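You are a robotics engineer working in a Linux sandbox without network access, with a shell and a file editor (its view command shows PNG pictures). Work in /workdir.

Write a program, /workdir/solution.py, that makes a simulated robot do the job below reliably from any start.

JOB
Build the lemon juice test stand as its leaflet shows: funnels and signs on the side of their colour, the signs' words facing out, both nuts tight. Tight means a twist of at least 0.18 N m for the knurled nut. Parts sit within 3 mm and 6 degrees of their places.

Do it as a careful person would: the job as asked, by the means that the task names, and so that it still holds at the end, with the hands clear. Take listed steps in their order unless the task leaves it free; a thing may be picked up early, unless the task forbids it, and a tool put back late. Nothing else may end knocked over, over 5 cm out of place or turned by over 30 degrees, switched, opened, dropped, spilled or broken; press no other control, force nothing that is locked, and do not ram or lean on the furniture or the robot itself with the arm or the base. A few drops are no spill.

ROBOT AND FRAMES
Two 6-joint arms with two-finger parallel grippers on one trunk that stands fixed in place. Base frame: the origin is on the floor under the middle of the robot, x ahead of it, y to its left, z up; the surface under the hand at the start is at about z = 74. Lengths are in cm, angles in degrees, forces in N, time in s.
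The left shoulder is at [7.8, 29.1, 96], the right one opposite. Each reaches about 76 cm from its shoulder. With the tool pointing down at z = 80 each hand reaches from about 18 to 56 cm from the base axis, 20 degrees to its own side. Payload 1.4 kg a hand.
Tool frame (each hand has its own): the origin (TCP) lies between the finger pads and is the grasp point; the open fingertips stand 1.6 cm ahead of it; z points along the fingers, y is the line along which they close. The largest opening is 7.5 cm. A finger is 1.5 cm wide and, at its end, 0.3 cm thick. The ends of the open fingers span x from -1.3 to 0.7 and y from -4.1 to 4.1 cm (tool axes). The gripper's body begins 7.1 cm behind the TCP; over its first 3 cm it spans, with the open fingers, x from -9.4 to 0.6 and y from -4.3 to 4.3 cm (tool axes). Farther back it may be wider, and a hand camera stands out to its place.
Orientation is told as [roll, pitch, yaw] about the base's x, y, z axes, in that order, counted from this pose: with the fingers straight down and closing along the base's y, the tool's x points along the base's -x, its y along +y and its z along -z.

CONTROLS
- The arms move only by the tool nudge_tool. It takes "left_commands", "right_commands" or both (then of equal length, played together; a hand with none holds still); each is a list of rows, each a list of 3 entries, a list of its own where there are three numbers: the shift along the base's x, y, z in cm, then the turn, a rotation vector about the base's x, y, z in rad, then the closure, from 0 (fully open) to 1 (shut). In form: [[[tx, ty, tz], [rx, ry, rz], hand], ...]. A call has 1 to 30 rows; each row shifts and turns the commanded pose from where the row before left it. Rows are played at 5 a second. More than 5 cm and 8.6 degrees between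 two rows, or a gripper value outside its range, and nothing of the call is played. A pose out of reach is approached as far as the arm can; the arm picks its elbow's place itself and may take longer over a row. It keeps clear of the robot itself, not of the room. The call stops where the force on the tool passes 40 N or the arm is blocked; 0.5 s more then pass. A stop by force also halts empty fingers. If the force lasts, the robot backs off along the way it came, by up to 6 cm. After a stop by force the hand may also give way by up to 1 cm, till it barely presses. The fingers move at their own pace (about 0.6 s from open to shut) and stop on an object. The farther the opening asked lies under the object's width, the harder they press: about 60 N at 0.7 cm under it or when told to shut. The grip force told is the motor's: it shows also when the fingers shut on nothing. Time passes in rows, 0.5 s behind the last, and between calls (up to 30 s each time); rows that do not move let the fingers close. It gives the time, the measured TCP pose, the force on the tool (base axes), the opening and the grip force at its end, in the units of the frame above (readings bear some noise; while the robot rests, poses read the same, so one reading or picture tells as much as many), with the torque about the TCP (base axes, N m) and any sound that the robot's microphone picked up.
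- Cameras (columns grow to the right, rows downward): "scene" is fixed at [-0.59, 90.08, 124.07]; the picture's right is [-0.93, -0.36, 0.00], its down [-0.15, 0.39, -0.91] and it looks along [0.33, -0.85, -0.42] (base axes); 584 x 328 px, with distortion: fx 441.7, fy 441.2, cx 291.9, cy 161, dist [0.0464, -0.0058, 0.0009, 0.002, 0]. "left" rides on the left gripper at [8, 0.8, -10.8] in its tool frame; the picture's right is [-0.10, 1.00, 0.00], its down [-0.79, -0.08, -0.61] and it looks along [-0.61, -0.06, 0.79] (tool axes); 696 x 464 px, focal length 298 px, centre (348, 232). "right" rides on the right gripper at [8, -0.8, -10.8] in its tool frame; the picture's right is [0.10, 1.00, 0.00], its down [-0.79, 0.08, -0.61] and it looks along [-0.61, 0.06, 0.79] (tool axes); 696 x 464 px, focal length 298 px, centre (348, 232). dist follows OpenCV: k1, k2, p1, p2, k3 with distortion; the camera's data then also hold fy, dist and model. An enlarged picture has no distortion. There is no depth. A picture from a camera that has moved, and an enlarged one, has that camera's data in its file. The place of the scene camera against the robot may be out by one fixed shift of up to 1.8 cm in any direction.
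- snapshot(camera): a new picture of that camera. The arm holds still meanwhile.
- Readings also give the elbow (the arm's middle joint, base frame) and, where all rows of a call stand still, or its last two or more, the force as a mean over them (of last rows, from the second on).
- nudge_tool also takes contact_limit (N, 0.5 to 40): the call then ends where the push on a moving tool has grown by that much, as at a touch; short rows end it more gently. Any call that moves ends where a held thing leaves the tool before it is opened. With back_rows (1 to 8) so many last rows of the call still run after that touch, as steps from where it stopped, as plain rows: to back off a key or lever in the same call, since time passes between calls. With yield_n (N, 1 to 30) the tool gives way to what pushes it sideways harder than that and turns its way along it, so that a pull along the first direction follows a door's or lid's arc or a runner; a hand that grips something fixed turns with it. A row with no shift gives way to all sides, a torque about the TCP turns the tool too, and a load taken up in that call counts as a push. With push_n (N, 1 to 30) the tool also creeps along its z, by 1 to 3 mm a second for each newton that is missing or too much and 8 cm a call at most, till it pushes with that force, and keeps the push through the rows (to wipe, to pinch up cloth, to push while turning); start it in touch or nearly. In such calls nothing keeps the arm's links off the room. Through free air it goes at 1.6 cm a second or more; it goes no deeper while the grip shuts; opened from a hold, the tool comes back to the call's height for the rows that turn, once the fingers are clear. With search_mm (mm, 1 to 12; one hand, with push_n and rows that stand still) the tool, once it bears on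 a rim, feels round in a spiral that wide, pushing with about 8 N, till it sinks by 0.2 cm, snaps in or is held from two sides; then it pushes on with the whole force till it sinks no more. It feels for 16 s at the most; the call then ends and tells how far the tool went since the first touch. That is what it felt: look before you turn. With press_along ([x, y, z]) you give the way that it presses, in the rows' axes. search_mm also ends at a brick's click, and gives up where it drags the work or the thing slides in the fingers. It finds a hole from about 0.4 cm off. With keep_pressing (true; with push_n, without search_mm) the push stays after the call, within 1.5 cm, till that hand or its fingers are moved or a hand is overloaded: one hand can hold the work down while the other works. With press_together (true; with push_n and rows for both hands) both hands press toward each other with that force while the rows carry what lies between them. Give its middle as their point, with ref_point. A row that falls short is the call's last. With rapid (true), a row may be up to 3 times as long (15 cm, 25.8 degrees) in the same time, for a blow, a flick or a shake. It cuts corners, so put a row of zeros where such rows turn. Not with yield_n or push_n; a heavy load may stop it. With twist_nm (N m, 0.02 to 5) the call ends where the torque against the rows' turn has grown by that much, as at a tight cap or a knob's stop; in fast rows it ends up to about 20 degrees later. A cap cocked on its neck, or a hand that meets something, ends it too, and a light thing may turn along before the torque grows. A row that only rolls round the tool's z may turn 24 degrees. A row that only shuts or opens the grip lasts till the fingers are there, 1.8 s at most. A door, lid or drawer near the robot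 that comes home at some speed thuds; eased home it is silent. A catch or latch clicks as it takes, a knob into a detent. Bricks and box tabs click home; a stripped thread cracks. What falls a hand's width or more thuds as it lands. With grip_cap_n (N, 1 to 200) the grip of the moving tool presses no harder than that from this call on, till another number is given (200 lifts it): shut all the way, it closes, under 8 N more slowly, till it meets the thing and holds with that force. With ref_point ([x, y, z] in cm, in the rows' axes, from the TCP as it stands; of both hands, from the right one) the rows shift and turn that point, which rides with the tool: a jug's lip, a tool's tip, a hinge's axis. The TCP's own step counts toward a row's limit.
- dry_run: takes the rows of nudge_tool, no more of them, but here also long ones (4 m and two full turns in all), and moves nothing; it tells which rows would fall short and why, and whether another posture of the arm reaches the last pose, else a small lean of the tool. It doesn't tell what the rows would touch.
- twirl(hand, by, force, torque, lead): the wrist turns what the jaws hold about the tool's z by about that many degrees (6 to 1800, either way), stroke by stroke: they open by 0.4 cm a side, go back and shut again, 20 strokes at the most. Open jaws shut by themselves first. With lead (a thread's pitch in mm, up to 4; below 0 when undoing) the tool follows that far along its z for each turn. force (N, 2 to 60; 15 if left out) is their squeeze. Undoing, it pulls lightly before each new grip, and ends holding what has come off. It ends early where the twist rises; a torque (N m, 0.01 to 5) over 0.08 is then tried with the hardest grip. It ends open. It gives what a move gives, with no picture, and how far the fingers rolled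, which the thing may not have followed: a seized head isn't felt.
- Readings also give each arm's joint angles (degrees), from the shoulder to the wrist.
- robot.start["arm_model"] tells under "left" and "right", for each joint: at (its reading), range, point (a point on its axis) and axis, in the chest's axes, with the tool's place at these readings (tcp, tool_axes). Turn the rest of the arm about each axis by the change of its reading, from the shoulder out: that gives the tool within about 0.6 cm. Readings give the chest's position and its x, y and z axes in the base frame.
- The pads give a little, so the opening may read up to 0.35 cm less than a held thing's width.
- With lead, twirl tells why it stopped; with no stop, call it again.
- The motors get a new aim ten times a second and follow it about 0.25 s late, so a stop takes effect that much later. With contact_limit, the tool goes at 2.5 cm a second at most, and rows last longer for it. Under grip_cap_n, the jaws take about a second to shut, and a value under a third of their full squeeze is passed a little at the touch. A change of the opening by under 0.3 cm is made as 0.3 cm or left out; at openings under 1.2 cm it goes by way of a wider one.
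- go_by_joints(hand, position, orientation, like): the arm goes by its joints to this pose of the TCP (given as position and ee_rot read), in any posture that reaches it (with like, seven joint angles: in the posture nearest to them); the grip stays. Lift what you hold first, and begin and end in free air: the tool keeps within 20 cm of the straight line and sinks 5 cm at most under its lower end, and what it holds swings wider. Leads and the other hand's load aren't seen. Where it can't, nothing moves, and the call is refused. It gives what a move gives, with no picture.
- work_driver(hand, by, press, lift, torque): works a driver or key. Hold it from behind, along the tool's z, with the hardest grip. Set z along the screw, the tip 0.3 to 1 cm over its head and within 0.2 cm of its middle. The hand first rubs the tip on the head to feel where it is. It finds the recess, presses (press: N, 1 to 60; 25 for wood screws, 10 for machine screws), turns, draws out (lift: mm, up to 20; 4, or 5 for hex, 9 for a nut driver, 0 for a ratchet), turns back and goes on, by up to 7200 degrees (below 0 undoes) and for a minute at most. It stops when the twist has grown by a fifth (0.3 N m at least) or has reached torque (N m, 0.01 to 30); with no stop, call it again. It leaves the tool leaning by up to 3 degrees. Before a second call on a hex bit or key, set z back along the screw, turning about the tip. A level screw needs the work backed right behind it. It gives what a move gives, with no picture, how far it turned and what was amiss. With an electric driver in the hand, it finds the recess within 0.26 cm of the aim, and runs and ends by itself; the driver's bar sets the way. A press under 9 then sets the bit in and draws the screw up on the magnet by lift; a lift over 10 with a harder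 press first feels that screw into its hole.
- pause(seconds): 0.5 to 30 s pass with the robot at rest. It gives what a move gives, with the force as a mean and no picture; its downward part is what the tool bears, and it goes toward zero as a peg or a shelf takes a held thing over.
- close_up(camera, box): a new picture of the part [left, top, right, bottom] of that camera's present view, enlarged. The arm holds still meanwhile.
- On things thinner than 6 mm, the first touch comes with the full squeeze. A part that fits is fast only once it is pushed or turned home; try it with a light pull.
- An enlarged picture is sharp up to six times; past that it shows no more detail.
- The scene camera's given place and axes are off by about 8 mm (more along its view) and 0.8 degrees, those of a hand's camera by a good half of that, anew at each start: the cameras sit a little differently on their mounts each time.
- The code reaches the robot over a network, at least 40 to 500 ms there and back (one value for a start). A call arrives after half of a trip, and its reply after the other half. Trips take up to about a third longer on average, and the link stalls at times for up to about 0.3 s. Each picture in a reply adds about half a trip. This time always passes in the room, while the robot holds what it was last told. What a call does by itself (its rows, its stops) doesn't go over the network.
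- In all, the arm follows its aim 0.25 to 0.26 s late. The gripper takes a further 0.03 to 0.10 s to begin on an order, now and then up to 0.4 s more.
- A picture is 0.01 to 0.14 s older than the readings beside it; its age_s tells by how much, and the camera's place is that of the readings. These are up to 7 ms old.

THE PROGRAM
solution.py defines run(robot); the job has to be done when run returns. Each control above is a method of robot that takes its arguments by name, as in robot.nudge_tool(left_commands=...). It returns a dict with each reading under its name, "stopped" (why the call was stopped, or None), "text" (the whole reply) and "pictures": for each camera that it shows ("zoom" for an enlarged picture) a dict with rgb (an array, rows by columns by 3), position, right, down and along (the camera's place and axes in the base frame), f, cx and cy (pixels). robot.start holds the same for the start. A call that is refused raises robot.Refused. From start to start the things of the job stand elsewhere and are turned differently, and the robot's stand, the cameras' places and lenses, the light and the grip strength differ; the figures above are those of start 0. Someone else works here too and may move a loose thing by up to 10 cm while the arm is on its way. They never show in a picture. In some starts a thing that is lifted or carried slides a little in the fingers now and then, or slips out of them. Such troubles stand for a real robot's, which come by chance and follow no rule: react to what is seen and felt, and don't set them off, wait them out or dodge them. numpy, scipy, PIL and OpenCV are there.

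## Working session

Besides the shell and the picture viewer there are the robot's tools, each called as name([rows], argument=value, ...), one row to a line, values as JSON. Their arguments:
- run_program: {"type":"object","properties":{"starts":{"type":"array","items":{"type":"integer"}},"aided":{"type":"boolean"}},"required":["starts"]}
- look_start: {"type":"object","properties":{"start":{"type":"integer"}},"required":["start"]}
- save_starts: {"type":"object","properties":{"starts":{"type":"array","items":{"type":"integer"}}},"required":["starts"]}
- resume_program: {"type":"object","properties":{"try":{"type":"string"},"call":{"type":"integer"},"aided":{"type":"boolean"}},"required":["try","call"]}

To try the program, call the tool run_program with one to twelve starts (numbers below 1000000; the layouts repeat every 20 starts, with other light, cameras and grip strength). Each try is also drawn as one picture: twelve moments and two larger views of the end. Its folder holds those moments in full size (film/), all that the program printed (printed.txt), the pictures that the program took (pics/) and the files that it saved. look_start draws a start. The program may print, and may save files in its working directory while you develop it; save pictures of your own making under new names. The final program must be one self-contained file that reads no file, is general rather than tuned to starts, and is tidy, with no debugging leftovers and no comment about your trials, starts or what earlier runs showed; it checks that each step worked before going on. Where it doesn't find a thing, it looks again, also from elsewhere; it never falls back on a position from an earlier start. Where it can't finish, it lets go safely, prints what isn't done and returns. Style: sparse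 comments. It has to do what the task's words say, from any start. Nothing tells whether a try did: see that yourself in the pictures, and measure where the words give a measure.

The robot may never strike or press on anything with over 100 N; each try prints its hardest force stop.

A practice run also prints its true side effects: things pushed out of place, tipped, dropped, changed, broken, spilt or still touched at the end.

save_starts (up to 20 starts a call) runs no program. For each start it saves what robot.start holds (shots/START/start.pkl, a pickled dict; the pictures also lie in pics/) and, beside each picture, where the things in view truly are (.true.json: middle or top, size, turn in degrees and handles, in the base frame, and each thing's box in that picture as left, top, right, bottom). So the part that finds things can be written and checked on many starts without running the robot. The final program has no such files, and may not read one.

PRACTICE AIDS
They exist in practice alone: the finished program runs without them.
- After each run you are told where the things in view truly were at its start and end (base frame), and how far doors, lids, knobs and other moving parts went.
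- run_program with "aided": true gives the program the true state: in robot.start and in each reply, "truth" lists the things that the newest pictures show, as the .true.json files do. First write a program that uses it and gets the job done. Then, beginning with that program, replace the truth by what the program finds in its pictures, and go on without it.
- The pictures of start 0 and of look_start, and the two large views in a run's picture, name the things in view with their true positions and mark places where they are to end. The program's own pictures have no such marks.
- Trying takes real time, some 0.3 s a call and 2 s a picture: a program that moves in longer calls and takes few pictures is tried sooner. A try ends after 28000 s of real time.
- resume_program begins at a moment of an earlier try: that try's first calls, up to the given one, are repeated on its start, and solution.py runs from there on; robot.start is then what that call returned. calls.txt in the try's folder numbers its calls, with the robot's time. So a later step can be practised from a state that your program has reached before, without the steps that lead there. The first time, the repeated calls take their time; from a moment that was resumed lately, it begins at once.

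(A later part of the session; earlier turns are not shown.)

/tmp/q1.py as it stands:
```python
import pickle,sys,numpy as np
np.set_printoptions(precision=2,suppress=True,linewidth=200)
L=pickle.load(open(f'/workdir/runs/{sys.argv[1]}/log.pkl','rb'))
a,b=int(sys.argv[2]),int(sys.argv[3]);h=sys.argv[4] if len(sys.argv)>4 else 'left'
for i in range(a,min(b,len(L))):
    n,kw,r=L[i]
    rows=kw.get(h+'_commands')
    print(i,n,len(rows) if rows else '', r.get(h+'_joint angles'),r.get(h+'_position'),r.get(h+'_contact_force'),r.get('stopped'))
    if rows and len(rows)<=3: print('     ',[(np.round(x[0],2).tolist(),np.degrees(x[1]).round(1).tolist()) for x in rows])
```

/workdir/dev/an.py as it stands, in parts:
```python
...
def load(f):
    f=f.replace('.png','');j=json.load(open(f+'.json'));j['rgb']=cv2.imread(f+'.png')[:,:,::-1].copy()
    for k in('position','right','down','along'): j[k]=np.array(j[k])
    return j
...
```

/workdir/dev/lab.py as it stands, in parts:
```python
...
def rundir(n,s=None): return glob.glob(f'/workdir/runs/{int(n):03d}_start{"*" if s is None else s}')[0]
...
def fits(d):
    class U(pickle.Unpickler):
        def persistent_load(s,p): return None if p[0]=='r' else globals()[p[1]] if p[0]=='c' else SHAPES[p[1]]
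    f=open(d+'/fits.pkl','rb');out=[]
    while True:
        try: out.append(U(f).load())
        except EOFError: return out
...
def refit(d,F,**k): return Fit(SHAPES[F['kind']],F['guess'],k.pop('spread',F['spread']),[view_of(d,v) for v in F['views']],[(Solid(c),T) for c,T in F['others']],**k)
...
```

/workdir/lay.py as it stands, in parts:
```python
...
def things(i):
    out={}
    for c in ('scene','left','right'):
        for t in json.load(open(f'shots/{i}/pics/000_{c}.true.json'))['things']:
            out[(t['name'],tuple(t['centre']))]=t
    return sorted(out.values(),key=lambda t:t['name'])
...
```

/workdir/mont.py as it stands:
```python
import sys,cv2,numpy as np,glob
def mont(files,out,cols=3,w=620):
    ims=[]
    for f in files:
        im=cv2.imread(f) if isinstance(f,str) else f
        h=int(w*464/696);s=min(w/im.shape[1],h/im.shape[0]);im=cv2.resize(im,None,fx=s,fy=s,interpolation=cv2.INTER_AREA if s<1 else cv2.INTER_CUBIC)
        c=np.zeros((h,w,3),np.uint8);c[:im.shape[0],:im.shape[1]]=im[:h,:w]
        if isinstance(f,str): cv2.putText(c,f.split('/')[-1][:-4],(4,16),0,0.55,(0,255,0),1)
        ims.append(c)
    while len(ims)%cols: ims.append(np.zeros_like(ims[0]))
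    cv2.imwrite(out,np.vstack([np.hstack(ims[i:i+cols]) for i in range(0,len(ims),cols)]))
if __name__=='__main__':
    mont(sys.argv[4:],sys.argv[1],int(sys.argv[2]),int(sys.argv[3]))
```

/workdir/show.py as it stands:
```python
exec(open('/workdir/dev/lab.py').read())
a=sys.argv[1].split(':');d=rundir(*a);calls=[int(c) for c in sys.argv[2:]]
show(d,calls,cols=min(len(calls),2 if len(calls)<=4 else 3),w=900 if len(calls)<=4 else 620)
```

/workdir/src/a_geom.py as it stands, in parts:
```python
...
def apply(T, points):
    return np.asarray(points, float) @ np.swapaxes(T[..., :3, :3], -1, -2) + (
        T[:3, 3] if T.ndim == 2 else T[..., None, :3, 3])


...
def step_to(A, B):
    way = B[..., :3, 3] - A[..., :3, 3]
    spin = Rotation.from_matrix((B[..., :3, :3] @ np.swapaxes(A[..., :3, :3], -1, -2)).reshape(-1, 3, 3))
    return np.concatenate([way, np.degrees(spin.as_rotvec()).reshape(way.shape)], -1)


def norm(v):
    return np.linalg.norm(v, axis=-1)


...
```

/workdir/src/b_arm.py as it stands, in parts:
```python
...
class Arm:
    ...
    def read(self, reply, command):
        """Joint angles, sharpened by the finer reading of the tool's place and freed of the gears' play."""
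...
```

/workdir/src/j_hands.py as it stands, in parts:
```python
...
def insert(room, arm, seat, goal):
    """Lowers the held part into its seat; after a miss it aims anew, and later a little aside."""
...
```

View /workdir/v/a.png

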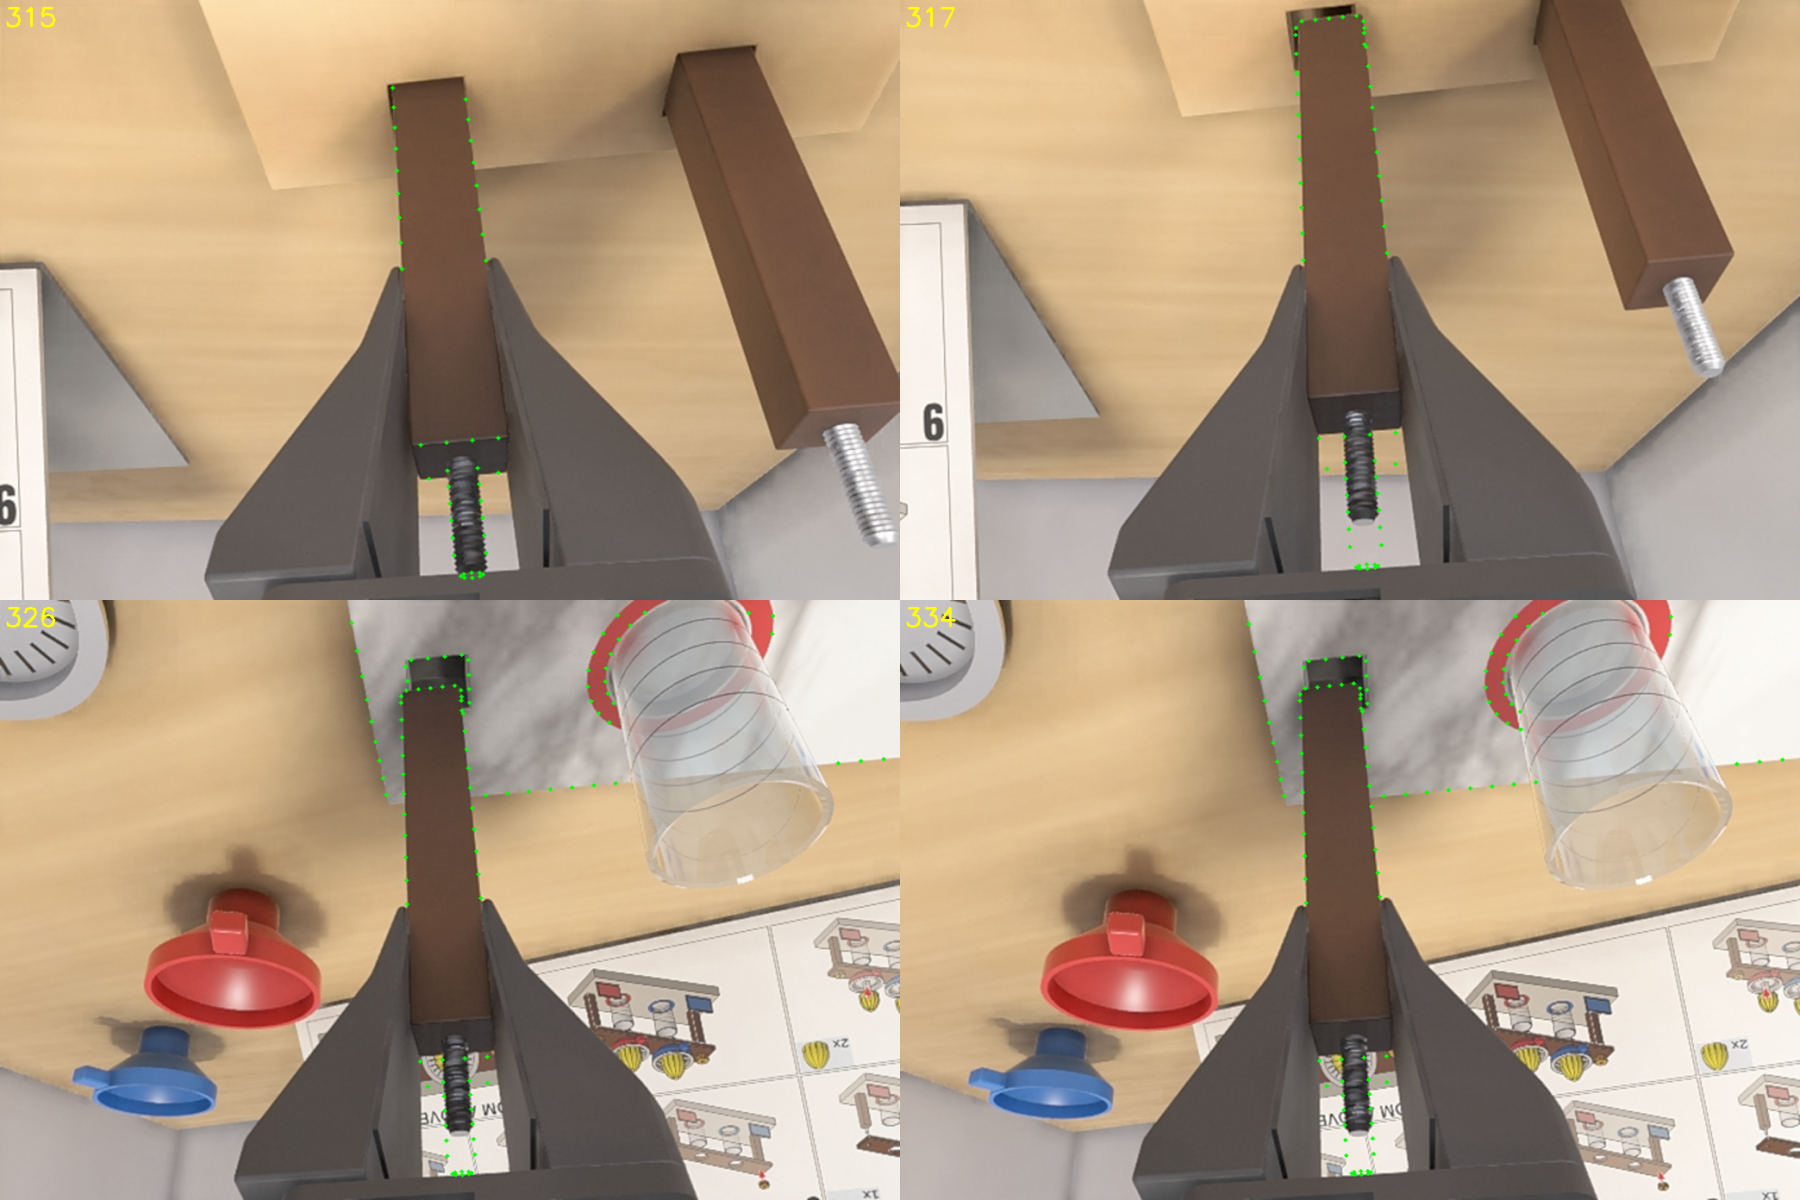

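```bash
cd /workdir && cat > dev/stat.py <<'E'
import sys,re,glob
for d in sum([sorted(glob.glob(f'/workdir/runs/{int(a):03d}_start*')) for a in sys.argv[1:]],[]):
    out=[];kind=None;n=[];dep=0
    for l in open(d+'/say.txt'):
        m=re.match(r'[\d.]+ (\d+) (?:red |blue )?(\w+) \[\(\'(\w+)\', \'(\w)\w+\', (\d+)',l)
        if m:
            if n and (len(n)>1): out.append(f'{kind}@{call}{arm}:'+','.join(n))
            call,kind,arm=m[1],m[2],m[4].upper()+m[5];n=[]
        if l.startswith('    probe'): dep=float(l.split()[1])
        if l.startswith('    seen'):
            v=[float(x) for x in re.findall(r'-?\d+\.\d*',l)];n.append(f'{v[2]-dep:+.2f}' if v[2]>.3 else 'in')
    print(d.split('/')[-1],' '.join(out))
E
python3 dev/stat.py 34 35 36 37 38 39
cat > /tmp/d2.py <<'E'
exec(open('/workdir/dev/lab.py').read())
say=lambda *a:None
d=rundir(39,sys.argv[1]);L=pickle.load(open(d+'/log.pkl','rb'));t=time.time();n=0
for F in fits(d):
    S=F['spread']
    if np.abs(S-np.diag(np.diag(S))).max()==0 or F['kind'] in('socket',) or F['views'][0]['call']>int(sys.argv[2]): continue
    loose=norm(S[:3,0])/.12
    if loose>2: continue
    W=S/loose/np.array([.12,.04,.12,.8,2,.8])*np.array([.4,.06,.5,1,5,1])
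    f=refit(d,F,spread=W);n+=1
    dd=step_to(F['pose'],f.pose)
    if f.match>F['match']+.03 or norm(dd[:3])>.25: print(F['kind'],F['views'][0]['call'],round(loose,1),round(F['match'],2),round(f.match,2),round(f.weakest,2),dd)
print(n,time.time()-t)
E
python3 /tmp/d2.py 20 420 & python3 /tmp/d2.py 33 2000; wait
```

```text
034_start11 
034_start3 
035_start11 sign@88L43:-0.28,in sign@167L58:+0.01,+0.05,+0.03,+0.02,+0.03,+0.02,+0.03,+0.03 sign@312L57:+0.02,+0.03,+0.04,+0.02,+0.03,+0.01,+0.06,+0.02 sign@443L59:+0.01,+0.02,+0.03,+0.02,+0.00,+0.03,+0.01,+0.01
035_start3 sign@102R22:-0.09,in sign@149L22:-0.06,-0.08,in
036_start11 
037_start0 
038_start2 sign@58L21:-0.10,in post@213L21:-0.05,in
038_start9 bridge@262L29:-0.82,-0.03,-0.85
039_start20 sign@59L21:-0.09,-0.09,-0.09,-0.08,-0.10,-0.07,in sign@173L22:-0.38,-0.10,-0.10,in post@318L24:+0.71,+0.73,+0.70,+0.64,+0.69,+0.71,+0.70,+0.68,+0.68 post@466L26:+0.77,+0.80,+0.80,+0.78,+0.81,+0.78,+0.80,+0.79,+0.78 post@608L27:+0.65,+0.64,+0.64,+0.64,+0.63,+0.64,+0.67,+0.64,+0.66 post@752L28:+0.76,+0.75,+0.75,+0.65,+0.76,+0.70,+0.67,+0.77,+0.79
039_start22 sign@58L21:-0.07,in
039_start31 post@299L19:-0.55,in nut@428L28:in,in,in
039_start33 bridge@354L50:-1.42,-0.47,-0.46,-1.00,-0.47,-0.94,-0.96,-0.54,in
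glass 288 0.6 0.36 0.77 0.71 [ 0.42  0.2  -1.17  1.56 -3.46 -0.01]
post 317 0.6 0.62 0.86 0.8 [ 0.2   0.07 -0.82  0.39 -1.24  0.15]
post 321 1.5 0.68 0.9 0.81 [ 0.58 -0.12 -0.74 -0.76 -3.82  0.27]
post 326 0.3 0.69 0.94 0.88 [ 0.54 -0.13 -0.74 -0.72 -3.32  0.24]
post 334 0.3 0.67 0.92 0.84 [ 0.59 -0.14 -0.73 -0.79 -3.6   0.26]
post 341 0.3 0.67 0.89 0.77 [ 0.53 -0.13 -0.74 -0.7  -3.32  0.29]
post 347 0.3 0.67 0.91 0.81 [ 0.49 -0.12 -0.76 -0.66 -3.18  0.28]
post 355 0.3 0.67 0.92 0.81 [ 0.44 -0.09 -0.75 -0.52 -2.89  0.52]
post 360 0.3 0.68 0.92 0.88 [ 0.52 -0.12 -0.75 -0.68 -3.31  0.23]
post 364 1.5 0.69 0.92 0.81 [ 0.59 -0.13 -0.72 -0.78 -3.91  0.21]
post 371 0.3 0.66 0.92 0.83 [ 0.57 -0.15 -0.74 -0.96 -3.96  0.24]
post 383 0.3 0.69 0.91 0.85 [ 0.59 -0.15 -0.74 -0.86 -4.08  0.2 ]
post 391 0.3 0.71 0.9 0.82 [ 0.62 -0.16 -0.71 -0.97 -4.08  0.14]
post 398 0.3 0.7 0.92 0.82 [ 0.55 -0.11 -0.73 -0.65 -3.75  0.18]
post 406 0.3 0.73 0.93 0.86 [ 0.54 -0.13 -0.72 -0.85 -3.76  0.26]
post 413 0.3 0.68 0.92 0.86 [ 0.52 -0.13 -0.72 -0.86 -3.63  0.25]
post 417 1.5 0.74 0.91 0.79 [ 0.6  -0.15 -0.71 -1.01 -4.58  0.22]
58 4.600788354873657
sign 138 0.7 0.81 0.98 0.97 [-0.06  0.07 -0.06  0.01 -0.07  1.95]
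sign 149 1.5 0.84 0.98 0.97 [-0.04 -0.04 -0.04  0.62 -0.27 -0.58]
glass 207 0.3 0.57 0.7 0.56 [-0.14 -0.01  0.03 -0.46  1.34  0.18]
glass 240 0.3 0.65 0.72 0.61 [-0.07  0.04  0.    0.52  0.94  0.05]
glass 249 0.3 0.62 0.73 0.6 [-0.18  0.13  0.04  1.11  1.69  0.11]
bridge 351 1.0 0.87 0.98 0.98 [ 0.22  0.05 -0.47 -1.85  8.21 -0.05]
bridge 353 0.6 0.85 0.96 0.94 [ 0.2   0.06 -0.46 -1.85  8.13  0.06]
nut 754 0.6 0.79 0.84 0.57 [ 0.22  0.24 -0.11  0.53 -0.4   0.05]
nut 758 1.5 0.79 0.83 0.64 [ 0.16  0.06 -0.07 -0.   -0.07  0.03]
nut 765 0.3 0.8 0.85 0.66 [ 0.15  0.07 -0.05  0.32  0.04  0.03]
nut 772 0.3 0.81 0.86 0.69 [ 0.15  0.06 -0.04  0.2  -0.9   0.04]
funnel 1054 0.3 0.7 0.76 0.37 [-0.   -0.01  0.   -0.18 -0.09 -0.28]
117 13.386656045913696
```

```bash
cd /workdir && cat > /tmp/d3.py <<'E'
exec(open('/workdir/dev/lab.py').read())
from collections import defaultdict
R=defaultdict(list)
off=dict(sign=[(s*10.8,-4.2,1.2) for s in(1,-1)],glass=[(s*5.2,1,1.5) for s in(1,-1)],post=[(s*12.5,1,.6) for s in(1,-1)],bridge=[(0,1,12.4)],nut=[(s*12.5,0,1.8) for s in(1,-1)],funnel=[(s*5.2,0,-1.2) for s in(1,-1)],sieve=[(0,0,4.4)],cone=[(0,0,.4)])
for d in sum([glob.glob(f'/workdir/runs/{int(a):03d}_start*') for a in sys.argv[1:]],[]):
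    F=fits(d)
    for a,b in zip(F,F[1:]):
        S=a['spread']
        if np.abs(S-np.diag(np.diag(S))).max()==0 or a['kind'] not in off or a['views'][-1]['call']!=b['views'][-1]['call'] or b['kind']==a['kind']: continue
        e=min([a['pose'][:3,3]-apply(b['pose'],o) for o in off[a['kind']]],key=norm)
        if norm(e)>.4: continue
        r=a['pose'][:3,3]-a['views'][-1]['pose'][:3,3];u=r[:2]/norm(r[:2])
        R[a['kind']].append((np.degrees(np.arctan2(norm(r[:2]),-r[2])),e[:2]@u,e[:2]@[-u[1],u[0]],e[2]))
for k,v in R.items():
    v=np.array(sorted(v));print(k,len(v),'mean',v.mean(0),'sd',v.std(0))
    if k in('sign','post'): print(v.T)
E
python3 /tmp/d3.py 35 36 37 38 39
```

```text
sign 16 mean [57.36  0.07  0.01 -0.04] sd [11.14  0.04  0.05  0.05]
[[46.5  47.39 47.69 47.71 48.06 48.16 48.69 48.96 49.17 62.11 62.39 67.04 71.03 72.97 73.   76.84]
 [ 0.11  0.07  0.09 -0.02  0.07  0.07  0.09  0.13  0.09  0.14  0.13  0.02  0.03  0.04  0.06  0.05]
 [ 0.04  0.    0.04  0.04 -0.01  0.09  0.04 -0.01  0.02  0.02  0.   -0.06 -0.11 -0.03  0.04  0.04]
 [-0.05 -0.08 -0.09 -0.09 -0.09 -0.1  -0.09 -0.06 -0.07 -0.04 -0.06  0.08  0.02  0.03  0.02  0.02]]
glass 15 mean [44.16 -0.02  0.01  0.06] sd [10.73  0.06  0.03  0.06]
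post 12 mean [40.4   0.08  0.01 -0.05] sd [8.39 0.08 0.03 0.04]
[[27.93 28.3  35.12 36.46 37.2  37.56 41.47 41.48 44.19 45.12 52.27 57.75]
 [-0.02  0.05  0.08  0.09  0.1   0.06  0.05  0.06  0.06  0.05  0.07  0.34]
 [-0.    0.05  0.07  0.03  0.01  0.04  0.04  0.01 -0.05 -0.01 -0.02 -0.  ]
 [-0.1  -0.11 -0.07 -0.04 -0.04 -0.07 -0.06 -0.06 -0.03 -0.01  0.01 -0.  ]]
bridge 4 mean [56.17  0.07 -0.1   0.04] sd [13.04  0.06  0.09  0.03]
nut 12 mean [51.94  0.07  0.01  0.03] sd [11.97  0.11  0.05  0.15]
funnel 8 mean [63.76  0.11  0.05  0.07] sd [3.83 0.11 0.11 0.05]
sieve 8 mean [59.38 -0.11  0.02  0.05] sd [9.77 0.08 0.05 0.06]
cone 8 mean [64.29 -0.05 -0.01  0.06] sd [8.06 0.03 0.02 0.04]
```

```bash
cd /workdir && sed -n '/CK 341/,/CK 549/p' runs/039_start33/say.txt | grep -v "came" | cut -c1-150 | head -64
```

```text
CK 341 post-1 675.7 503 62
675.7 342 bridge [('pick', 'left', 49, [47.14,  8.56])), ('seat', 'left', 49, [62.27,  3.15]))]
    see bridge 0.92 0.82 232 [-0.09 -0.19 -0.07 -0.1   0.15  0.16]
     trim 2 [-0.23  0.29 -0.8  -1.35  1.39 -0.1 ]
    sank [-0.01  0.07 -0.06 -1.93  0.65 -0.1 ]
    width 6.53
    held bridge 0.87 0.72 202 [ 0.17  0.01  0.03 -0.    0.26  0.55]
    held bridge 0.85 0.74 202 [ 0.01  0.   -0.02  0.05  0.05  0.04]
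698.4 354 bridge [('seat', 'left', 50, [62.27,  3.15]))]
    held bridge 0.94 0.94 326 [0.3  0.   0.3  0.06 8.31 0.18]
    base slab 0.7 0.46 137 [-0.    0.07  0.11 -0.21 -0.19  0.26]
     trim 2 [ 0.11  0.06 -0.21 -2.52  0.5   0.09]
    held bridge 0.93 0.93 325 [-0.01  0.    0.01 -0.    0.02  0.01]
    base slab 0.7 0.64 120 [-0.08 -0.21 -0.04 -0.15 -0.04 -0.18]
     trim 6 [-0.02  0.   -0.36 -2.43  0.64 -0.04]
    probe 2.2 [ 0.15 -0.12  2.21  2.13 -0.84  0.17]
    wiggle [-0.21  0.13  0.79  3.9   0.74 -0.35]
    down [ 0.24  0.16  0.84  3.85 -0.71  0.6 ]
    held bridge 0.91 0.92 300 [ 0.    0.02  0.02 -0.19  0.03  0.39]
    base slab 0.51 0.16 108 [-0.01 -0.09  0.   -0.1   0.17 -0.23]
    seen [ 0.31  0.08  0.78  4.2  -0.86  0.43]
    TRUE [('funnel bridge', [62.7, 3.1, 87.8], -86.0, 10)]
     trim 2 [-0.01  0.04 -0.09 -1.29  0.8  -0.2 ]
    held bridge 0.92 0.92 325 [-0.01  0.    0.01 -0.04 -0.01 -0.04]
    base slab 0.72 0.69 104 [0.02 0.07 0.05 0.02 0.08 0.04]
     trim 4 [ 0.    0.05 -0.13 -1.82  1.01 -0.04]
    probe 2.2 [ 0.01 -0.19  1.97  1.51 -1.02  0.2 ]
    wiggle [ 0.05 -0.63  1.76  0.11 -1.08  0.16]
    down [ 0.9  -0.78  1.72  0.22 -3.74 -0.21]
    held bridge 0.93 0.93 335 [-0.01  0.    0.01 -0.05 -0.01 -0.02]
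    base slab 0.37 0.02 92 [-0.02 -0.17  0.08 -0.1   0.16 -0.13]
    seen [ 0.95 -0.74  1.73  0.2  -3.91 -0.02]
    TRUE [('funnel bridge', [63.3, 2.7, 89.1], -86.0, 12)]
     trim 2 [-0.01  0.05 -0.22 -1.69  0.77  0.19]
    held bridge 0.92 0.92 326 [-0.    0.    0.01 -0.02 -0.   -0.01]
    base slab 0.72 0.65 118 [-0.01 -0.02 -0.01 -0.1  -0.07 -0.04]
     trim 5 [-0.05  0.   -0.18 -2.04  0.5   0.01]
    probe 2.2 [-0.03 -0.16  1.97  1.59 -0.49  0.18]
    wiggle [ 0.02 -0.66  1.75  0.09 -0.64  0.14]
    down [ 0.84 -0.69  1.75  0.21 -3.27  0.01]
    held bridge 0.93 0.92 334 [-0.    0.    0.01 -0.03  0.01  0.  ]
    base slab 0.41 0.05 90 [-0.03 -0.12  0.04 -0.2   0.06 -0.01]
    seen [ 0.91 -0.66  1.74  0.29 -3.55  0.16]
    TRUE [('funnel bridge', [63.2, 2.7, 89.2], -86.0, 12)]
    held bridge 0.93 0.92 323 [-0.01  0.    0.01 -0.   -0.01 -0.  ]
    base slab 0.71 0.59 133 [ 0.07  0.2  -0.06  0.01  0.03 -0.04]
     trim 2 [ 0.05 -0.03 -0.1  -1.02  0.72 -0.04]
    held bridge 0.93 0.93 324 [-0.    0.    0.   -0.01  0.    0.  ]
    base slab 0.7 0.63 106 [-0.07 -0.19  0.08  0.    0.03 -0.18]
     trim 5 [-0.02 -0.02 -0.04 -0.69  0.8   0.09]
    probe 2.2 [-0.02 -0.    1.78  0.7  -0.53 -0.  ]
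    down [ 0.78 -0.7   1.32 -1.61 -3.17  0.32]
    held bridge 0.93 0.93 327 [-0.    0.    0.   -0.02  0.01 -0.01]
    base slab 0.39 0.08 112 [-0.02 -0.17  0.04 -0.13  0.13 -0.11]
    seen [ 0.8  -0.81  1.2  -2.16 -3.32  0.5 ]
    TRUE [('funnel bridge', [63.1, 2.6, 88.6], -86.0, 12)]
     trim 2 [-0.05  0.06 -0.06 -0.27  0.4  -0.1 ]
    held bridge 0.93 0.93 326 [-0.    0.   -0.   -0.01 -0.   -0.01]
    base slab 0.7 0.65 103 [-0.01  0.05 -0.04  0.09  0.11  0.09]
     trim 4 [-0.04  0.02 -0.17 -0.33  0.58 -0.02]
    probe 2.2 [-0.05  0.01  1.76  0.46 -0.2   0.48]
    down [ 0.74 -0.37  1.72 -0.04 -3.02 -0.56]
    held bridge 0.93 0.93 334 [ 0.    0.    0.   -0.01  0.    0.  ]
    base slab 0.41 0.05 95 [ 0.02 -0.12  0.12 -0.08  0.27 -0.03]
```

```bash
cd /workdir && sed -n '/CK 200/,/CK 288/p' runs/039_start31/say.txt | cut -c1-220 | head -64; grep stock runs/039_start31/say.txt | cut -c1-900
```

```text
CK 200 glass1 475.7 348 52
475.7 201 glass [('pick', 'left', 56, [74.64, 31.2 ])), ('seat', 'left', 56, [55.99, -4.41]))]
    see glass 0.57 0.33 157 [ 0.48  0.25 -0.26  0.49 -0.04  0.  ]
    came [ 0.48 -0.07  1.21 -0.18 -1.19 -0.12]
   STOP 204 stopped in row 1 (left hand): the force on the tool passed its limit at 40 N (the readings are from after the stop); the commanded pose is now the measured one
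   RESET []
     trim 3 [ 1.43  0.22  3.12  0.37 -3.83  0.13]
    sank [ 0.42 -0.03 -0.59 -0.03 -0.76 -0.01]
    sank [ 1.02  0.02  1.34  0.15 -2.22 -0.02]
    width 3.62
    TROUBLE the fingers missed the glass
507.7 216 glass [('pick', 'left', 56, [75.13, 31.44])), ('seat', 'left', 56, [55.99, -4.41]))]
    see glass 0.58 0.43 158 [-0.13 -1.18  0.37 -0.22  0.24  0.  ]
514.8 218 post [('pick', 'left', 21, [59.86, 28.32])), ('seat', 'left', 21, [40., 28.]))]
    see post 0.9 0.82 61 [ 0.19  0.01  0.01 -0.03  0.1   0.04]
    came [-0.12 -0.04 -0.31 -0.07  0.39 -0.22]
     trim 3 [-0.26 -0.   -0.42 -0.01  0.53 -0.18]
    sank [ 0.05 -0.03  0.36 -0.03 -0.42 -0.2 ]
    sank [-0.02 -0.01 -0.05 -0.03 -0.15 -0.18]
    width 1.73
    held post 0.87 0.72 48 [ 0.31  0.07  0.45 -0.27  0.08  0.16]
    held post 0.91 0.75 60 [ 0.05  0.    0.   -0.02  0.4   0.01]
568.1 232 post [('seat', 'left', 21, [40., 28.]))]
    held post 0.93 0.86 59 [-0.02 -0.01  0.02  0.04 -0.1  -0.01]
    set [-0.05  0.08 -0.22  0.07 -0.02  0.16]
    see post 0.9 0.81 76 [ 0.06 -0.03  0.06  0.01  0.02  0.17]
583.9 240 glass [('pick', 'left', 56, [75.  , 30.27])), ('seat', 'left', 56, [55.99, -4.41]))]
    see glass 0.53 0.32 157 [-0.31  0.05 -0.45  0.45  0.26  0.  ]
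   STOP 247 stopped in row 28 (left hand): the force on the tool passed its limit at 40 N (the readings are from after the stop); the commanded pose is now the measured one
   RESET []
    TROUBLE stopped in row 28 (left hand): the force on the tool passed its limit at 40 N (the readings are from after the stop); the commanded pose is now the measured one
607.7 250 glass [('pick', 'left', 56, [75.  , 30.27])), ('seat', 'left', 56, [55.99, -4.41]))]
    see glass 0.61 0.45 154 [-0.2   0.06 -0.5   0.12 -0.04 -0.  ]
    came [-0.02  0.05 -0.13  0.02  0.31  0.36]
     trim 0 [-0.13  0.03 -0.28 -0.04  0.26  0.33]
    sank [-0.08  0.07 -0.06 -0.08  0.2   0.32]
    width 4.17
    held glass 0.71 0.56 89 [-0.36 -0.05 -0.06  0.27 -0.25 -0.37]
    held glass 0.71 0.59 89 [-0.   -0.01  0.    0.04 -0.   -0.03]
624.6 259 glass [('seat', 'left', 56, [55.99, -4.41]))]
   STOP 261 stopped in row 6 (left hand): the arm was blocked; the commanded pose is now the measured one
   RESET []
    held glass 0.78 0.65 88 [ 0.02 -0.   -0.04 -0.01  0.13  0.09]
    base slab 0.85 0.67 172 [ 0.01 -0.05  0.03 -0.03 -0.11 -0.04]
    came [-0.28  0.12  0.78  0.27  0.51 -0.17]
     trim 2 [ 0.02 -0.01 -0.39  0.14  0.12  0.11]
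    held glass 0.8 0.73 88 [-0.01 -0.    0.01 -0.   -0.1   0.01]
    base slab 0.84 0.62 177 [-0.11  0.01 -0.13 -0.02  0.05 -0.05]
     trim 6 [-0.15  0.08 -0.62  0.3   0.31  0.16]
    probe 0.7 [-0.12  0.03  0.35  0.06  0.41 -0.18]
    down [-0.02 -0.03 -0.01 -0.12  0.16 -0.18]
    held glass 0.77 0.71 67 [ 0.01  0.01 -0.01 -0.03  0.12  0.04]
    base slab 0.8 0.55 181 [-0.01 -0.07 -0.07 -0.07  0.07 -0.03]
    seen [-0.01  0.05  0.05  0.06  0.15 -0.15]
    TRUE [('test glass', [57.8, 4.2, 79.3], 22.0, 0), ('test glass', [56.0, -6.0, 79.3], -84.0, 0)]
    see glass 0.75 0.66 132 [ 0.05  0.06  0.13 -0.19  0.37 -0.  ]
    result [   0.06    0.18    0.21   -0.2    -0.79 -135.15] True
    TRUE [('test glass', [57.8, 4.2, 79.3], 22.0, 0), ('test glass', [56.1, -6.0, 79.3], -84.0, 0)]
CK 288 glass-1 669.4 508 115
stock [ 28.   97.  -57.5  53. ] [('slab', [57.45,  0.74]), 82), ('bridge', [40.42,  1.37]), 87), ('red funnel', [ 65.09, -28.9 ]), 87), ('blue funnel', [ 71.72, -44.34]), 123), ('cone', [ 38.45, -29.17]), 6), ('cone', [ 31.84, -14.66]), -16), ('rack', [57.27, 31.96]), -91), ('red sign', [54.18, 36.41]), -91), ('blue sign', [54.05, 27.61]), -91), ('post', [59.97, 35.52]), -91), ('post', [59.86, 28.32]), -91), ('sieve', [ 46.95, -46.27]), 0), ('sieve', [ 50.99, -22.91]), 0), ('nut', [37.42, 36.55]), 0), ('nut', [39.85, 19.04]), 0), ('glass', [74.64, 31.2 ]), 0), ('glass', [30.19, -6.09]), 0)]
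```

```bash
cd /workdir && ls runs/039_start33/p3[56]*.png | tr '\n' ' '; python3 show.py 39:33 353 358 359 360
```

```text
runs/039_start33/p351.png runs/039_start33/p353.png runs/039_start33/p356.png runs/039_start33/p357.png runs/039_start33/p358.png runs/039_start33/p36.png runs/039_start33/p364.png runs/039_start33/p365.png runs/039_start33/p366.png [ WARN:0@0.416] global loadsave.cpp:275 findDecoder imread_('/workdir/runs/039_start33/p359.png'): can't open/read file: check file path/integrity
[ WARN:0@0.416] global loadsave.cpp:275 findDecoder imread_('/workdir/runs/039_start33/p360.png'): can't open/read file: check file path/integrity
Traceback (most recent call last):
  File "/workdir/show.py", line 3, in <module>
    show(d,calls,cols=min(len(calls),2 if len(calls)<=4 else 3),w=900 if len(calls)<=4 else 620)
    ~~~~^^^^^^^^^^^^^^^^^^^^^^^^^^^^^^^^^^^^^^^^^^^^^^^^^^^^^^^^^^^^^^^^^^^^^^^^^^^^^^^^^^^^^^^^
  File "<string>", line 74, in show
  File "/workdir/mont.py", line 6, in mont
    h=int(w*464/696);s=min(w/im.shape[1],h/im.shape[0]);im=cv2.resize(im,None,fx=s,fy=s,interpolation=cv2.INTER_AREA if s<1 else cv2.INTER_CUBIC)
                             ^^^^^^^^
AttributeError: 'NoneType' object has no attribute 'shape'
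```

```bash
cd /workdir && python3 show.py 39:33 353 356 357 358
```

```text
(no output)
```

View /workdir/v/a.png

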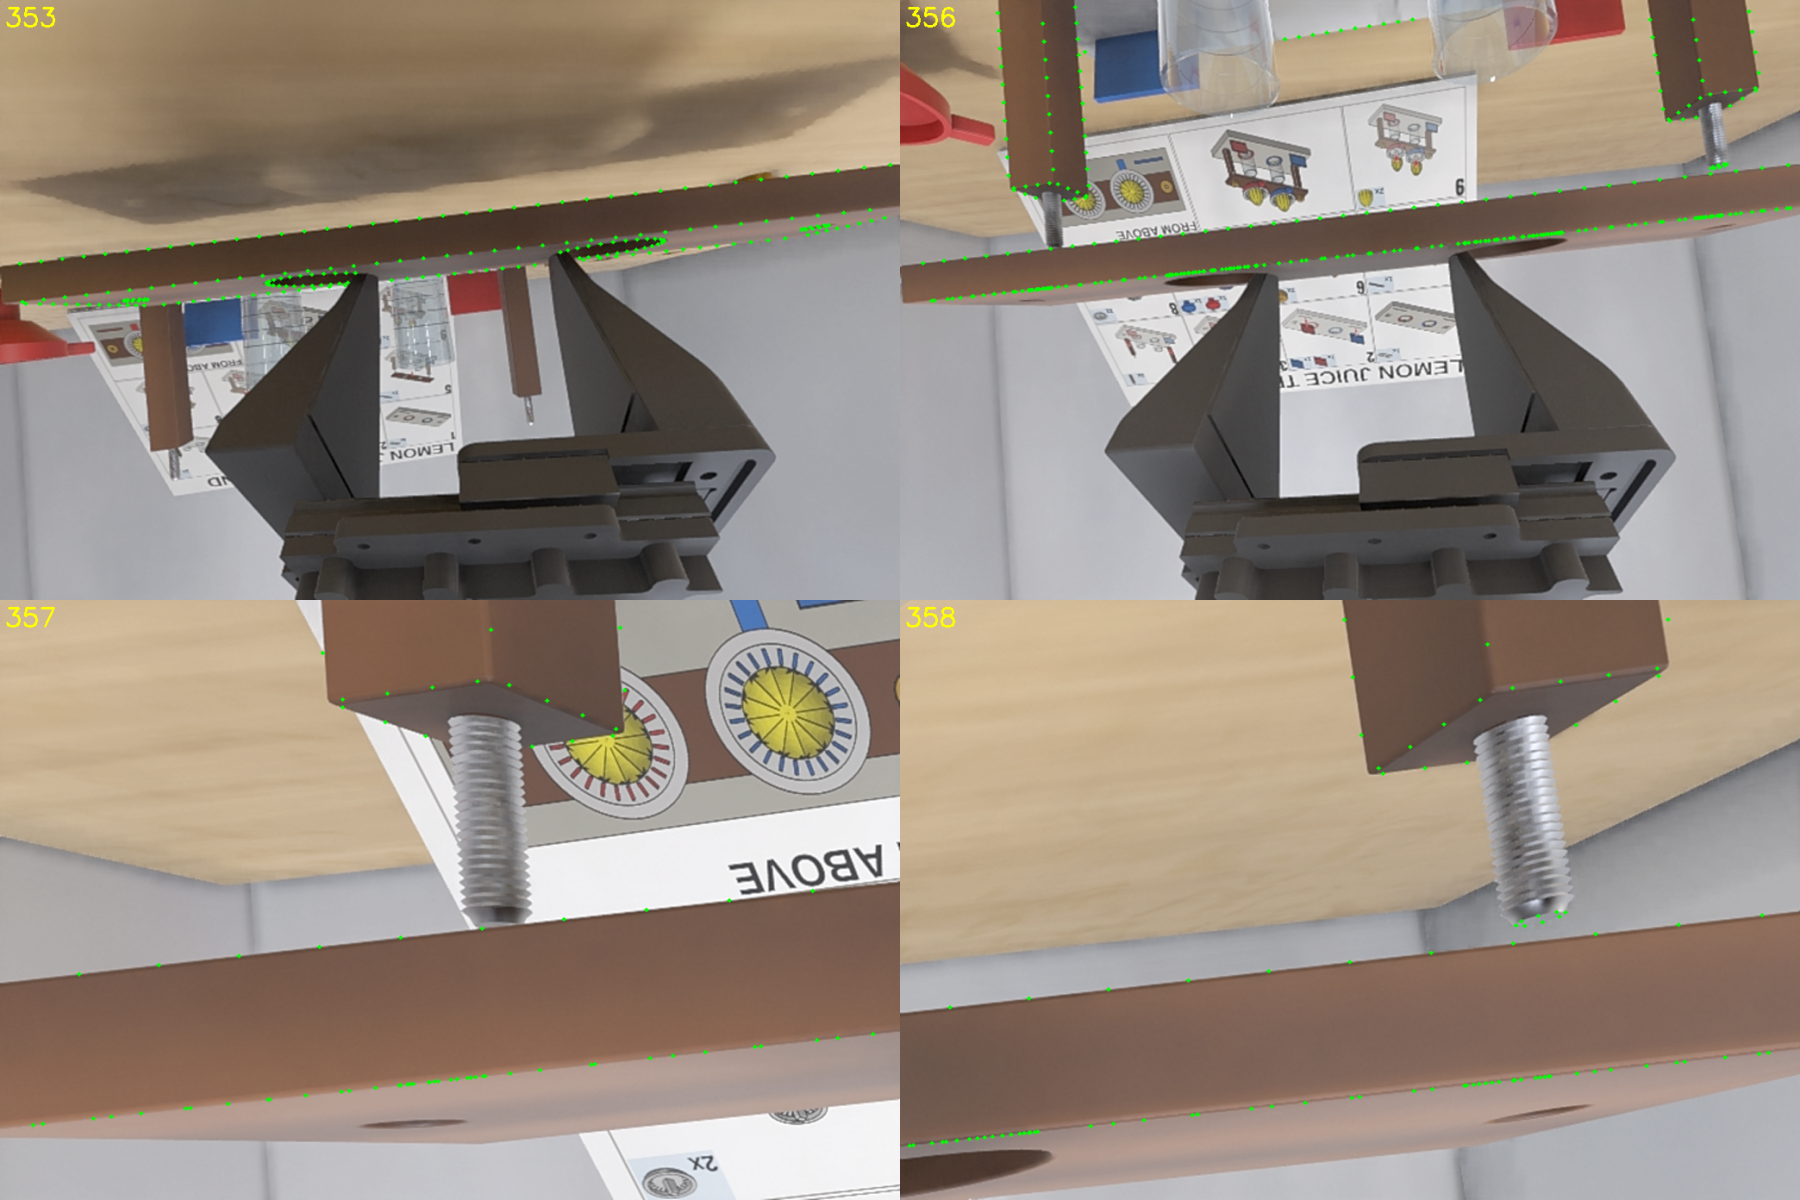

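```bash
cd /workdir && python3 /tmp/q1.py 039_start31 201 217 left | cut -c1-150 | grep -v "^      "; python3 /tmp/q1.py 039_start31 240 263 left | cut -c1-150| grep -v "^      "; python3 - <<'E'
import sys;sys.path.insert(0,'/workdir')
from lay import things
import numpy as np
for i in range(20):
    print(i,[(t['name'][-6:],t['centre'][:2],round(float(np.hypot(t['centre'][0]-6,abs(t['centre'][1])-30)))) for t in things(i) if np.hypot(t['centre'][0]-6,abs(t['centre'][1])-30)>60 and t['name']!='marble slab'])
E
```

```text
201 nudge_tool 22 [-7.2, 63.5, 0.0, 56.2, 5.3, 58.4, -24.0] [72.36, 31.2, 84.63] [0.3, 0.4, 2.4] None
202 close_up  None None None None
203 nudge_tool 19 [-4.6, 79.7, 0.0, 31.4, 14.5, 60.7, -22.5] [75.42, 28.89, 80.96] [-21.8, -1.3, 2.8] None
204 nudge_tool 1 [-4.7, 82.1, 0.0, 32.1, 17.4, 60.7, -22.5] [73.55, 28.78, 76.85] [12.4, 0.6, -1.9] stopped in row 1 (left hand): the force on the too
205 go_by_joints  [-4.7, 81.0, 0.0, 31.8, 16.2, 60.7, -22.6] [74.42, 28.91, 78.73] [5.8, 1.2, 2.8] None
206 go_by_joints  [-4.7, 81.0, 0.0, 31.8, 16.2, 60.7, -22.5] [74.41, 28.91, 78.72] [2.9, 0.4, 2.1] None
207 nudge_tool 3 [-4.7, 81.2, 0.0, 31.4, 16.3, 60.7, -22.5] [74.46, 28.93, 78.73] [10.7, 1.2, 3.7] None
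208 nudge_tool 3 [-4.7, 80.4, 0.0, 33.0, 15.4, 60.7, -22.5] [74.37, 28.92, 78.73] [-12.1, -1.8, 2.0] None
209 nudge_tool 3 [-4.7, 81.0, 0.0, 31.7, 15.5, 60.4, -22.5] [74.61, 28.84, 78.93] [5.7, 0.6, 3.1] None
210 nudge_tool 3 [-4.7, 80.4, 0.0, 33.0, 14.9, 60.4, -22.5] [74.51, 28.8, 78.91] [-10.6, -0.7, 3.2] None
211 nudge_tool 6 [-4.7, 77.5, 0.0, 31.6, 15.8, 60.4, -22.5] [75.5, 28.93, 83.01] [8.3, 0.2, -4.0] None
212 nudge_tool 6 [-4.7, 78.3, 0.0, 34.2, 14.2, 60.4, -22.5] [74.87, 28.89, 80.76] [-13.7, -0.7, 1.5] None
213 nudge_tool 1 [-4.7, 79.2, 0.0, 33.1, 14.3, 60.5, -22.5] [75.0, 28.95, 80.4] [-2.9, -0.7, 1.6] None
214 nudge_tool 1 [-4.7, 79.3, 0.0, 33.0, 14.4, 60.6, -22.5] [75.02, 28.88, 80.39] [-2.4, 0.7, 1.3] None
215 nudge_tool 14 [-6.9, 65.8, 0.0, 54.0, 7.3, 58.7, -24.2] [72.24, 30.84, 83.06] [14.0, 1.6, -2.6] None
216 nudge_tool 27 [9.1, 64.5, 0.0, 54.5, 6.8, 120.2, 23.2] [72.43, 26.26, 84.18] [6.0, -2.1, -0.2] None
240 nudge_tool 19 [1.9, 56.5, 0.0, 71.4, -9.7, 89.6, 0.1] [72.09, 27.64, 85.03] [0.3, 0.5, 2.7] None
241 close_up  None None None None
242 snapshot  None None None None
243 nudge_tool 16 [2.8, 63.0, 0.0, 31.9, 51.3, 98.6, 7.9] [66.14, 28.98, 89.48] [-13.4, 1.2, -2.4] None
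244 snapshot  None None None None
245 nudge_tool 17 [-1.7, 62.1, 0.0, 29.7, 57.6, 78.0, -46.2] [65.74, 31.44, 91.07] [-15.2, -1.2, -4.7] None
246 snapshot  None None None None
247 nudge_tool 28 [16.1, 66.6, 0.0, 31.6, 66.2, 123.4, 64.7] [61.25, 20.15, 85.8] [6.3, -2.5, -0.8] stopped in row 28 (left hand): the force on the to
248 go_by_joints  [16.1, 66.7, 0.0, 30.7, 66.0, 123.4, 64.7] [61.64, 20.04, 86.22] [5.0, -1.5, 0.0] None
249 go_by_joints  [16.1, 66.7, 0.0, 30.7, 66.0, 123.4, 64.7] [61.62, 20.04, 86.19] [5.0, -2.0, 0.1] None
250 nudge_tool 18 [6.1, 58.4, 0.0, 67.9, -6.4, 105.8, 11.1] [72.12, 26.64, 84.59] [-0.3, -0.1, 2.2] None
251 close_up  None None None None
252 nudge_tool 14 [5.0, 69.1, 0.0, 52.3, -2.2, 104.7, 10.5] [75.3, 27.43, 82.38] [-13.1, 0.8, 2.3] None
253 nudge_tool 1 [5.0, 69.2, 0.0, 51.6, -1.7, 104.8, 10.5] [75.42, 27.45, 82.68] [5.6, -1.2, -1.9] None
254 nudge_tool 5 [5.0, 69.5, 0.0, 51.8, -2.0, 104.9, 10.5] [75.33, 27.41, 82.26] [-0.5, 0.1, 2.2] None
255 nudge_tool 1 [5.0, 69.6, 0.0, 52.0, -2.1, 104.9, 10.5] [75.29, 27.46, 82.03] [-4.0, -0.8, 3.4] None
256 close_up  None None None None
257 nudge_tool 7 [5.0, 66.7, 0.0, 51.5, 1.9, 104.9, 10.5] [75.0, 27.52, 84.44] [-2.1, 0.5, -3.6] None
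258 close_up  None None None None
259 nudge_tool 30 [34.6, 37.5, 0.0, 79.2, 2.4, 88.2, -0.9] [56.35, -5.33, 95.81] [7.6, -4.5, -0.8] None
260 nudge_tool 8 [36.9, 45.4, 0.0, 91.1, -17.6, 86.7, -2.3] [54.2, -7.19, 85.4] [1.0, -1.1, 1.5] None
261 nudge_tool 6 [36.5, 45.2, 0.0, 90.8, -17.9, 87.4, -1.7] [54.85, -6.88, 86.03] [0.4, -0.2, -0.6] stopped in row 6 (left hand): the arm was blocked;
262 go_by_joints  [36.5, 45.2, 0.0, 90.8, -17.9, 87.4, -1.7] [54.82, -6.94, 85.98] [0.3, -0.2, -0.9] None
0 [('funnel', [66.7, -37.2], 61)]
1 []
2 []
3 []
4 []
5 [('funnel', [69.5, -43.1], 65), ('e post', [68.4, 31.9], 62), ('e post', [68.5, 24.7], 63)]
6 []
7 [('funnel', [75.3, -34.0], 69)]
8 [('r cone', [72.0, -27.0], 66), (' glass', [75.6, 30.8], 70)]
9 []
10 [(' glass', [65.9, 41.0], 61)]
11 [('funnel', [71.3, -45.9], 67), (' glass', [76.3, 28.4], 70)]
12 [('funnel', [72.2, -43.9], 68), (' glass', [68.5, 37.5], 63)]
13 [('funnel', [68.9, -35.6], 63), ('funnel', [67.7, -22.1], 62)]
14 []
15 [('funnel', [65.4, -44.0], 61)]
16 []
17 []
18 []
19 [(' glass', [72.7, 42.4], 68)]
```

```bash
cd /workdir && sed -n '/CK 726/,/CK 985/p' runs/039_start33/say.txt | grep "stroke\|gap\|STOP\|tighten\|TRUE" | tail -42 | cut -c1-110; grep "stroke\|gap\|STOP" runs/039_start31/say.txt | sed -n '4,36p' | cut -c1-110
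```

```text
   stroke 80 2.35 [0.09, -0.05, 0.11]
   stroke 80 2.45 [0.09, -0.05, 0.11]
    TRUE [('knurled nut', [61.9, 15.7, 88.4], -163.0, 0), ('knurled nut', [63.5, -9.2, 88.7], 54.0, 0)]
   gap 0.22088973295296055
   stroke 80 2.52 [0.03, -0.09, 0.1]
   stroke 80 2.52 [0.05, -0.1, 0.11]
   stroke 79 2.38 [0.07, -0.04, 0.11]
    TRUE [('knurled nut', [61.9, 15.6, 88.4], -164.0, 0), ('knurled nut', [63.5, -9.3, 88.6], -177.0, 0)]
   gap 0.19311691942043863
   stroke 79 2.47 [0.01, -0.05, 0.15]
   stroke 79 2.52 [0.04, -0.05, 0.15]
   stroke 79 2.35 [0.1, -0.04, 0.13]
    TRUE [('knurled nut', [61.9, 15.6, 88.4], -163.0, 0), ('knurled nut', [63.5, -9.3, 88.5], -42.0, 0)]
   gap 0.05765109380653255
   stroke 79 2.47 [0.02, -0.12, 0.11]
   stroke 79 2.54 [0.03, -0.07, 0.09]
   stroke 79 2.35 [0.07, -0.03, 0.13]
    TRUE [('knurled nut', [61.9, 15.6, 88.4], -163.0, 0), ('knurled nut', [63.5, -9.3, 88.5], 93.0, 0)]
   gap 0.039112289065477035
   stroke 79 2.45 [0.07, -0.03, 0.11]
   stroke 79 2.52 [0.04, -0.07, 0.16]
   stroke 79 2.35 [0.07, -0.02, 0.15]
    TRUE [('knurled nut', [61.9, 15.6, 88.4], -163.0, 0), ('knurled nut', [63.5, -9.2, 88.4], -132.0, 0)]
   gap -0.02763991587792136
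   stroke 79 2.47 [0.04, -0.06, 0.26]
   STOP 942 stopped in row 15 (right hand): the held thing left the tool; the commanded pose is now the measur
   stroke 78 0.0 [-0.06, 0.01, -0.09]
   STOP 949 stopped in row 11 (right hand): the held thing left the tool; the commanded pose is now the measur
   stroke 62 0.0 [-0.04, 0.07, -0.05]
    TRUE [('knurled nut', [61.6, 15.6, 88.4], -163.0, 1), ('knurled nut', [63.2, -9.2, 88.4], 138.0, 1)]
   gap -0.0719399756863709
   STOP 958 stopped in row 12 (right hand): the held thing left the tool; the commanded pose is now the measur
   stroke 63 0.0 [-0.04, 0.04, 0.01]
   STOP 965 stopped in row 12 (right hand): the held thing left the tool; the commanded pose is now the measur
   stroke 65 0.0 [-0.02, 0.07, 0.02]
   STOP 972 stopped in row 11 (right hand): the torque grew by the amount asked; the commanded pose is now the
   stroke 41 2.45 [0.01, 0.13, -0.08]
    TRUE [('knurled nut', [61.5, 15.6, 88.4], -163.0, 2), ('knurled nut', [63.0, -9.2, 88.4], 137.0, 2)]
   tighten 8.0 0.28 2.4
    TRUE [('knurled nut', [61.5, 15.6, 88.4], -163.0, 2), ('knurled nut', [63.0, -9.2, 88.4], 130.0, 2)]
   tighten 16.0 0.47 2.4
    TRUE [('knurled nut', [61.5, 15.6, 88.4], -163.0, 2), ('knurled nut', [63.0, -9.2, 88.4], 122.0, 2)]
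   gap 0.5177086757274253
   stroke 120 2.36 [-0.01, -0.04, 0.11]
   stroke 120 2.53 [-0.01, -0.06, 0.12]
   stroke 120 2.38 [-0.01, -0.02, 0.1]
   gap 0.43404694619983386
   stroke 120 2.5 [-0.03, -0.05, 0.1]
   stroke 120 2.36 [-0.04, -0.11, 0.08]
   stroke 120 2.52 [-0.03, -0.04, 0.08]
   gap 0.3319777763465964
   stroke 120 2.36 [-0.05, -0.09, 0.08]
   stroke 120 2.53 [0.01, -0.05, 0.08]
   stroke 120 2.36 [-0.03, -0.05, 0.1]
   gap 0.23043139835168913
   stroke 120 2.53 [0.01, -0.03, 0.09]
   stroke 120 2.36 [-0.02, -0.05, 0.11]
   stroke 120 2.53 [0.0, -0.03, 0.14]
   gap 0.11772541010345206
   stroke 120 2.36 [-0.06, -0.04, 0.06]
   stroke 120 2.52 [-0.05, -0.03, 0.1]
   stroke 120 2.35 [-0.05, -0.05, 0.08]
   gap 0.025527719225172496
   stroke 120 2.53 [0.0, -0.07, 0.07]
   stroke 121 2.35 [0.01, 0.0, 0.07]
   stroke 120 2.52 [0.01, -0.07, 0.1]
   gap -0.06273919394382121
   stroke 120 2.36 [-0.05, -0.05, 0.13]
   STOP 598 stopped in row 11 (left hand): the held thing left the tool; the commanded pose is now the measure
   stroke 53 0.0 [-0.03, 0.01, 0.02]
   STOP 605 stopped in row 7 (left hand): the torque grew by the amount asked; the commanded pose is now the m
   stroke 21 2.35 [-0.01, -0.18, -0.1]
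   gap 0.6360942284146972
   stroke 119 2.36 [0.02, -0.03, 0.09]
   stroke 119 2.52 [0.01, 0.03, 0.11]
```

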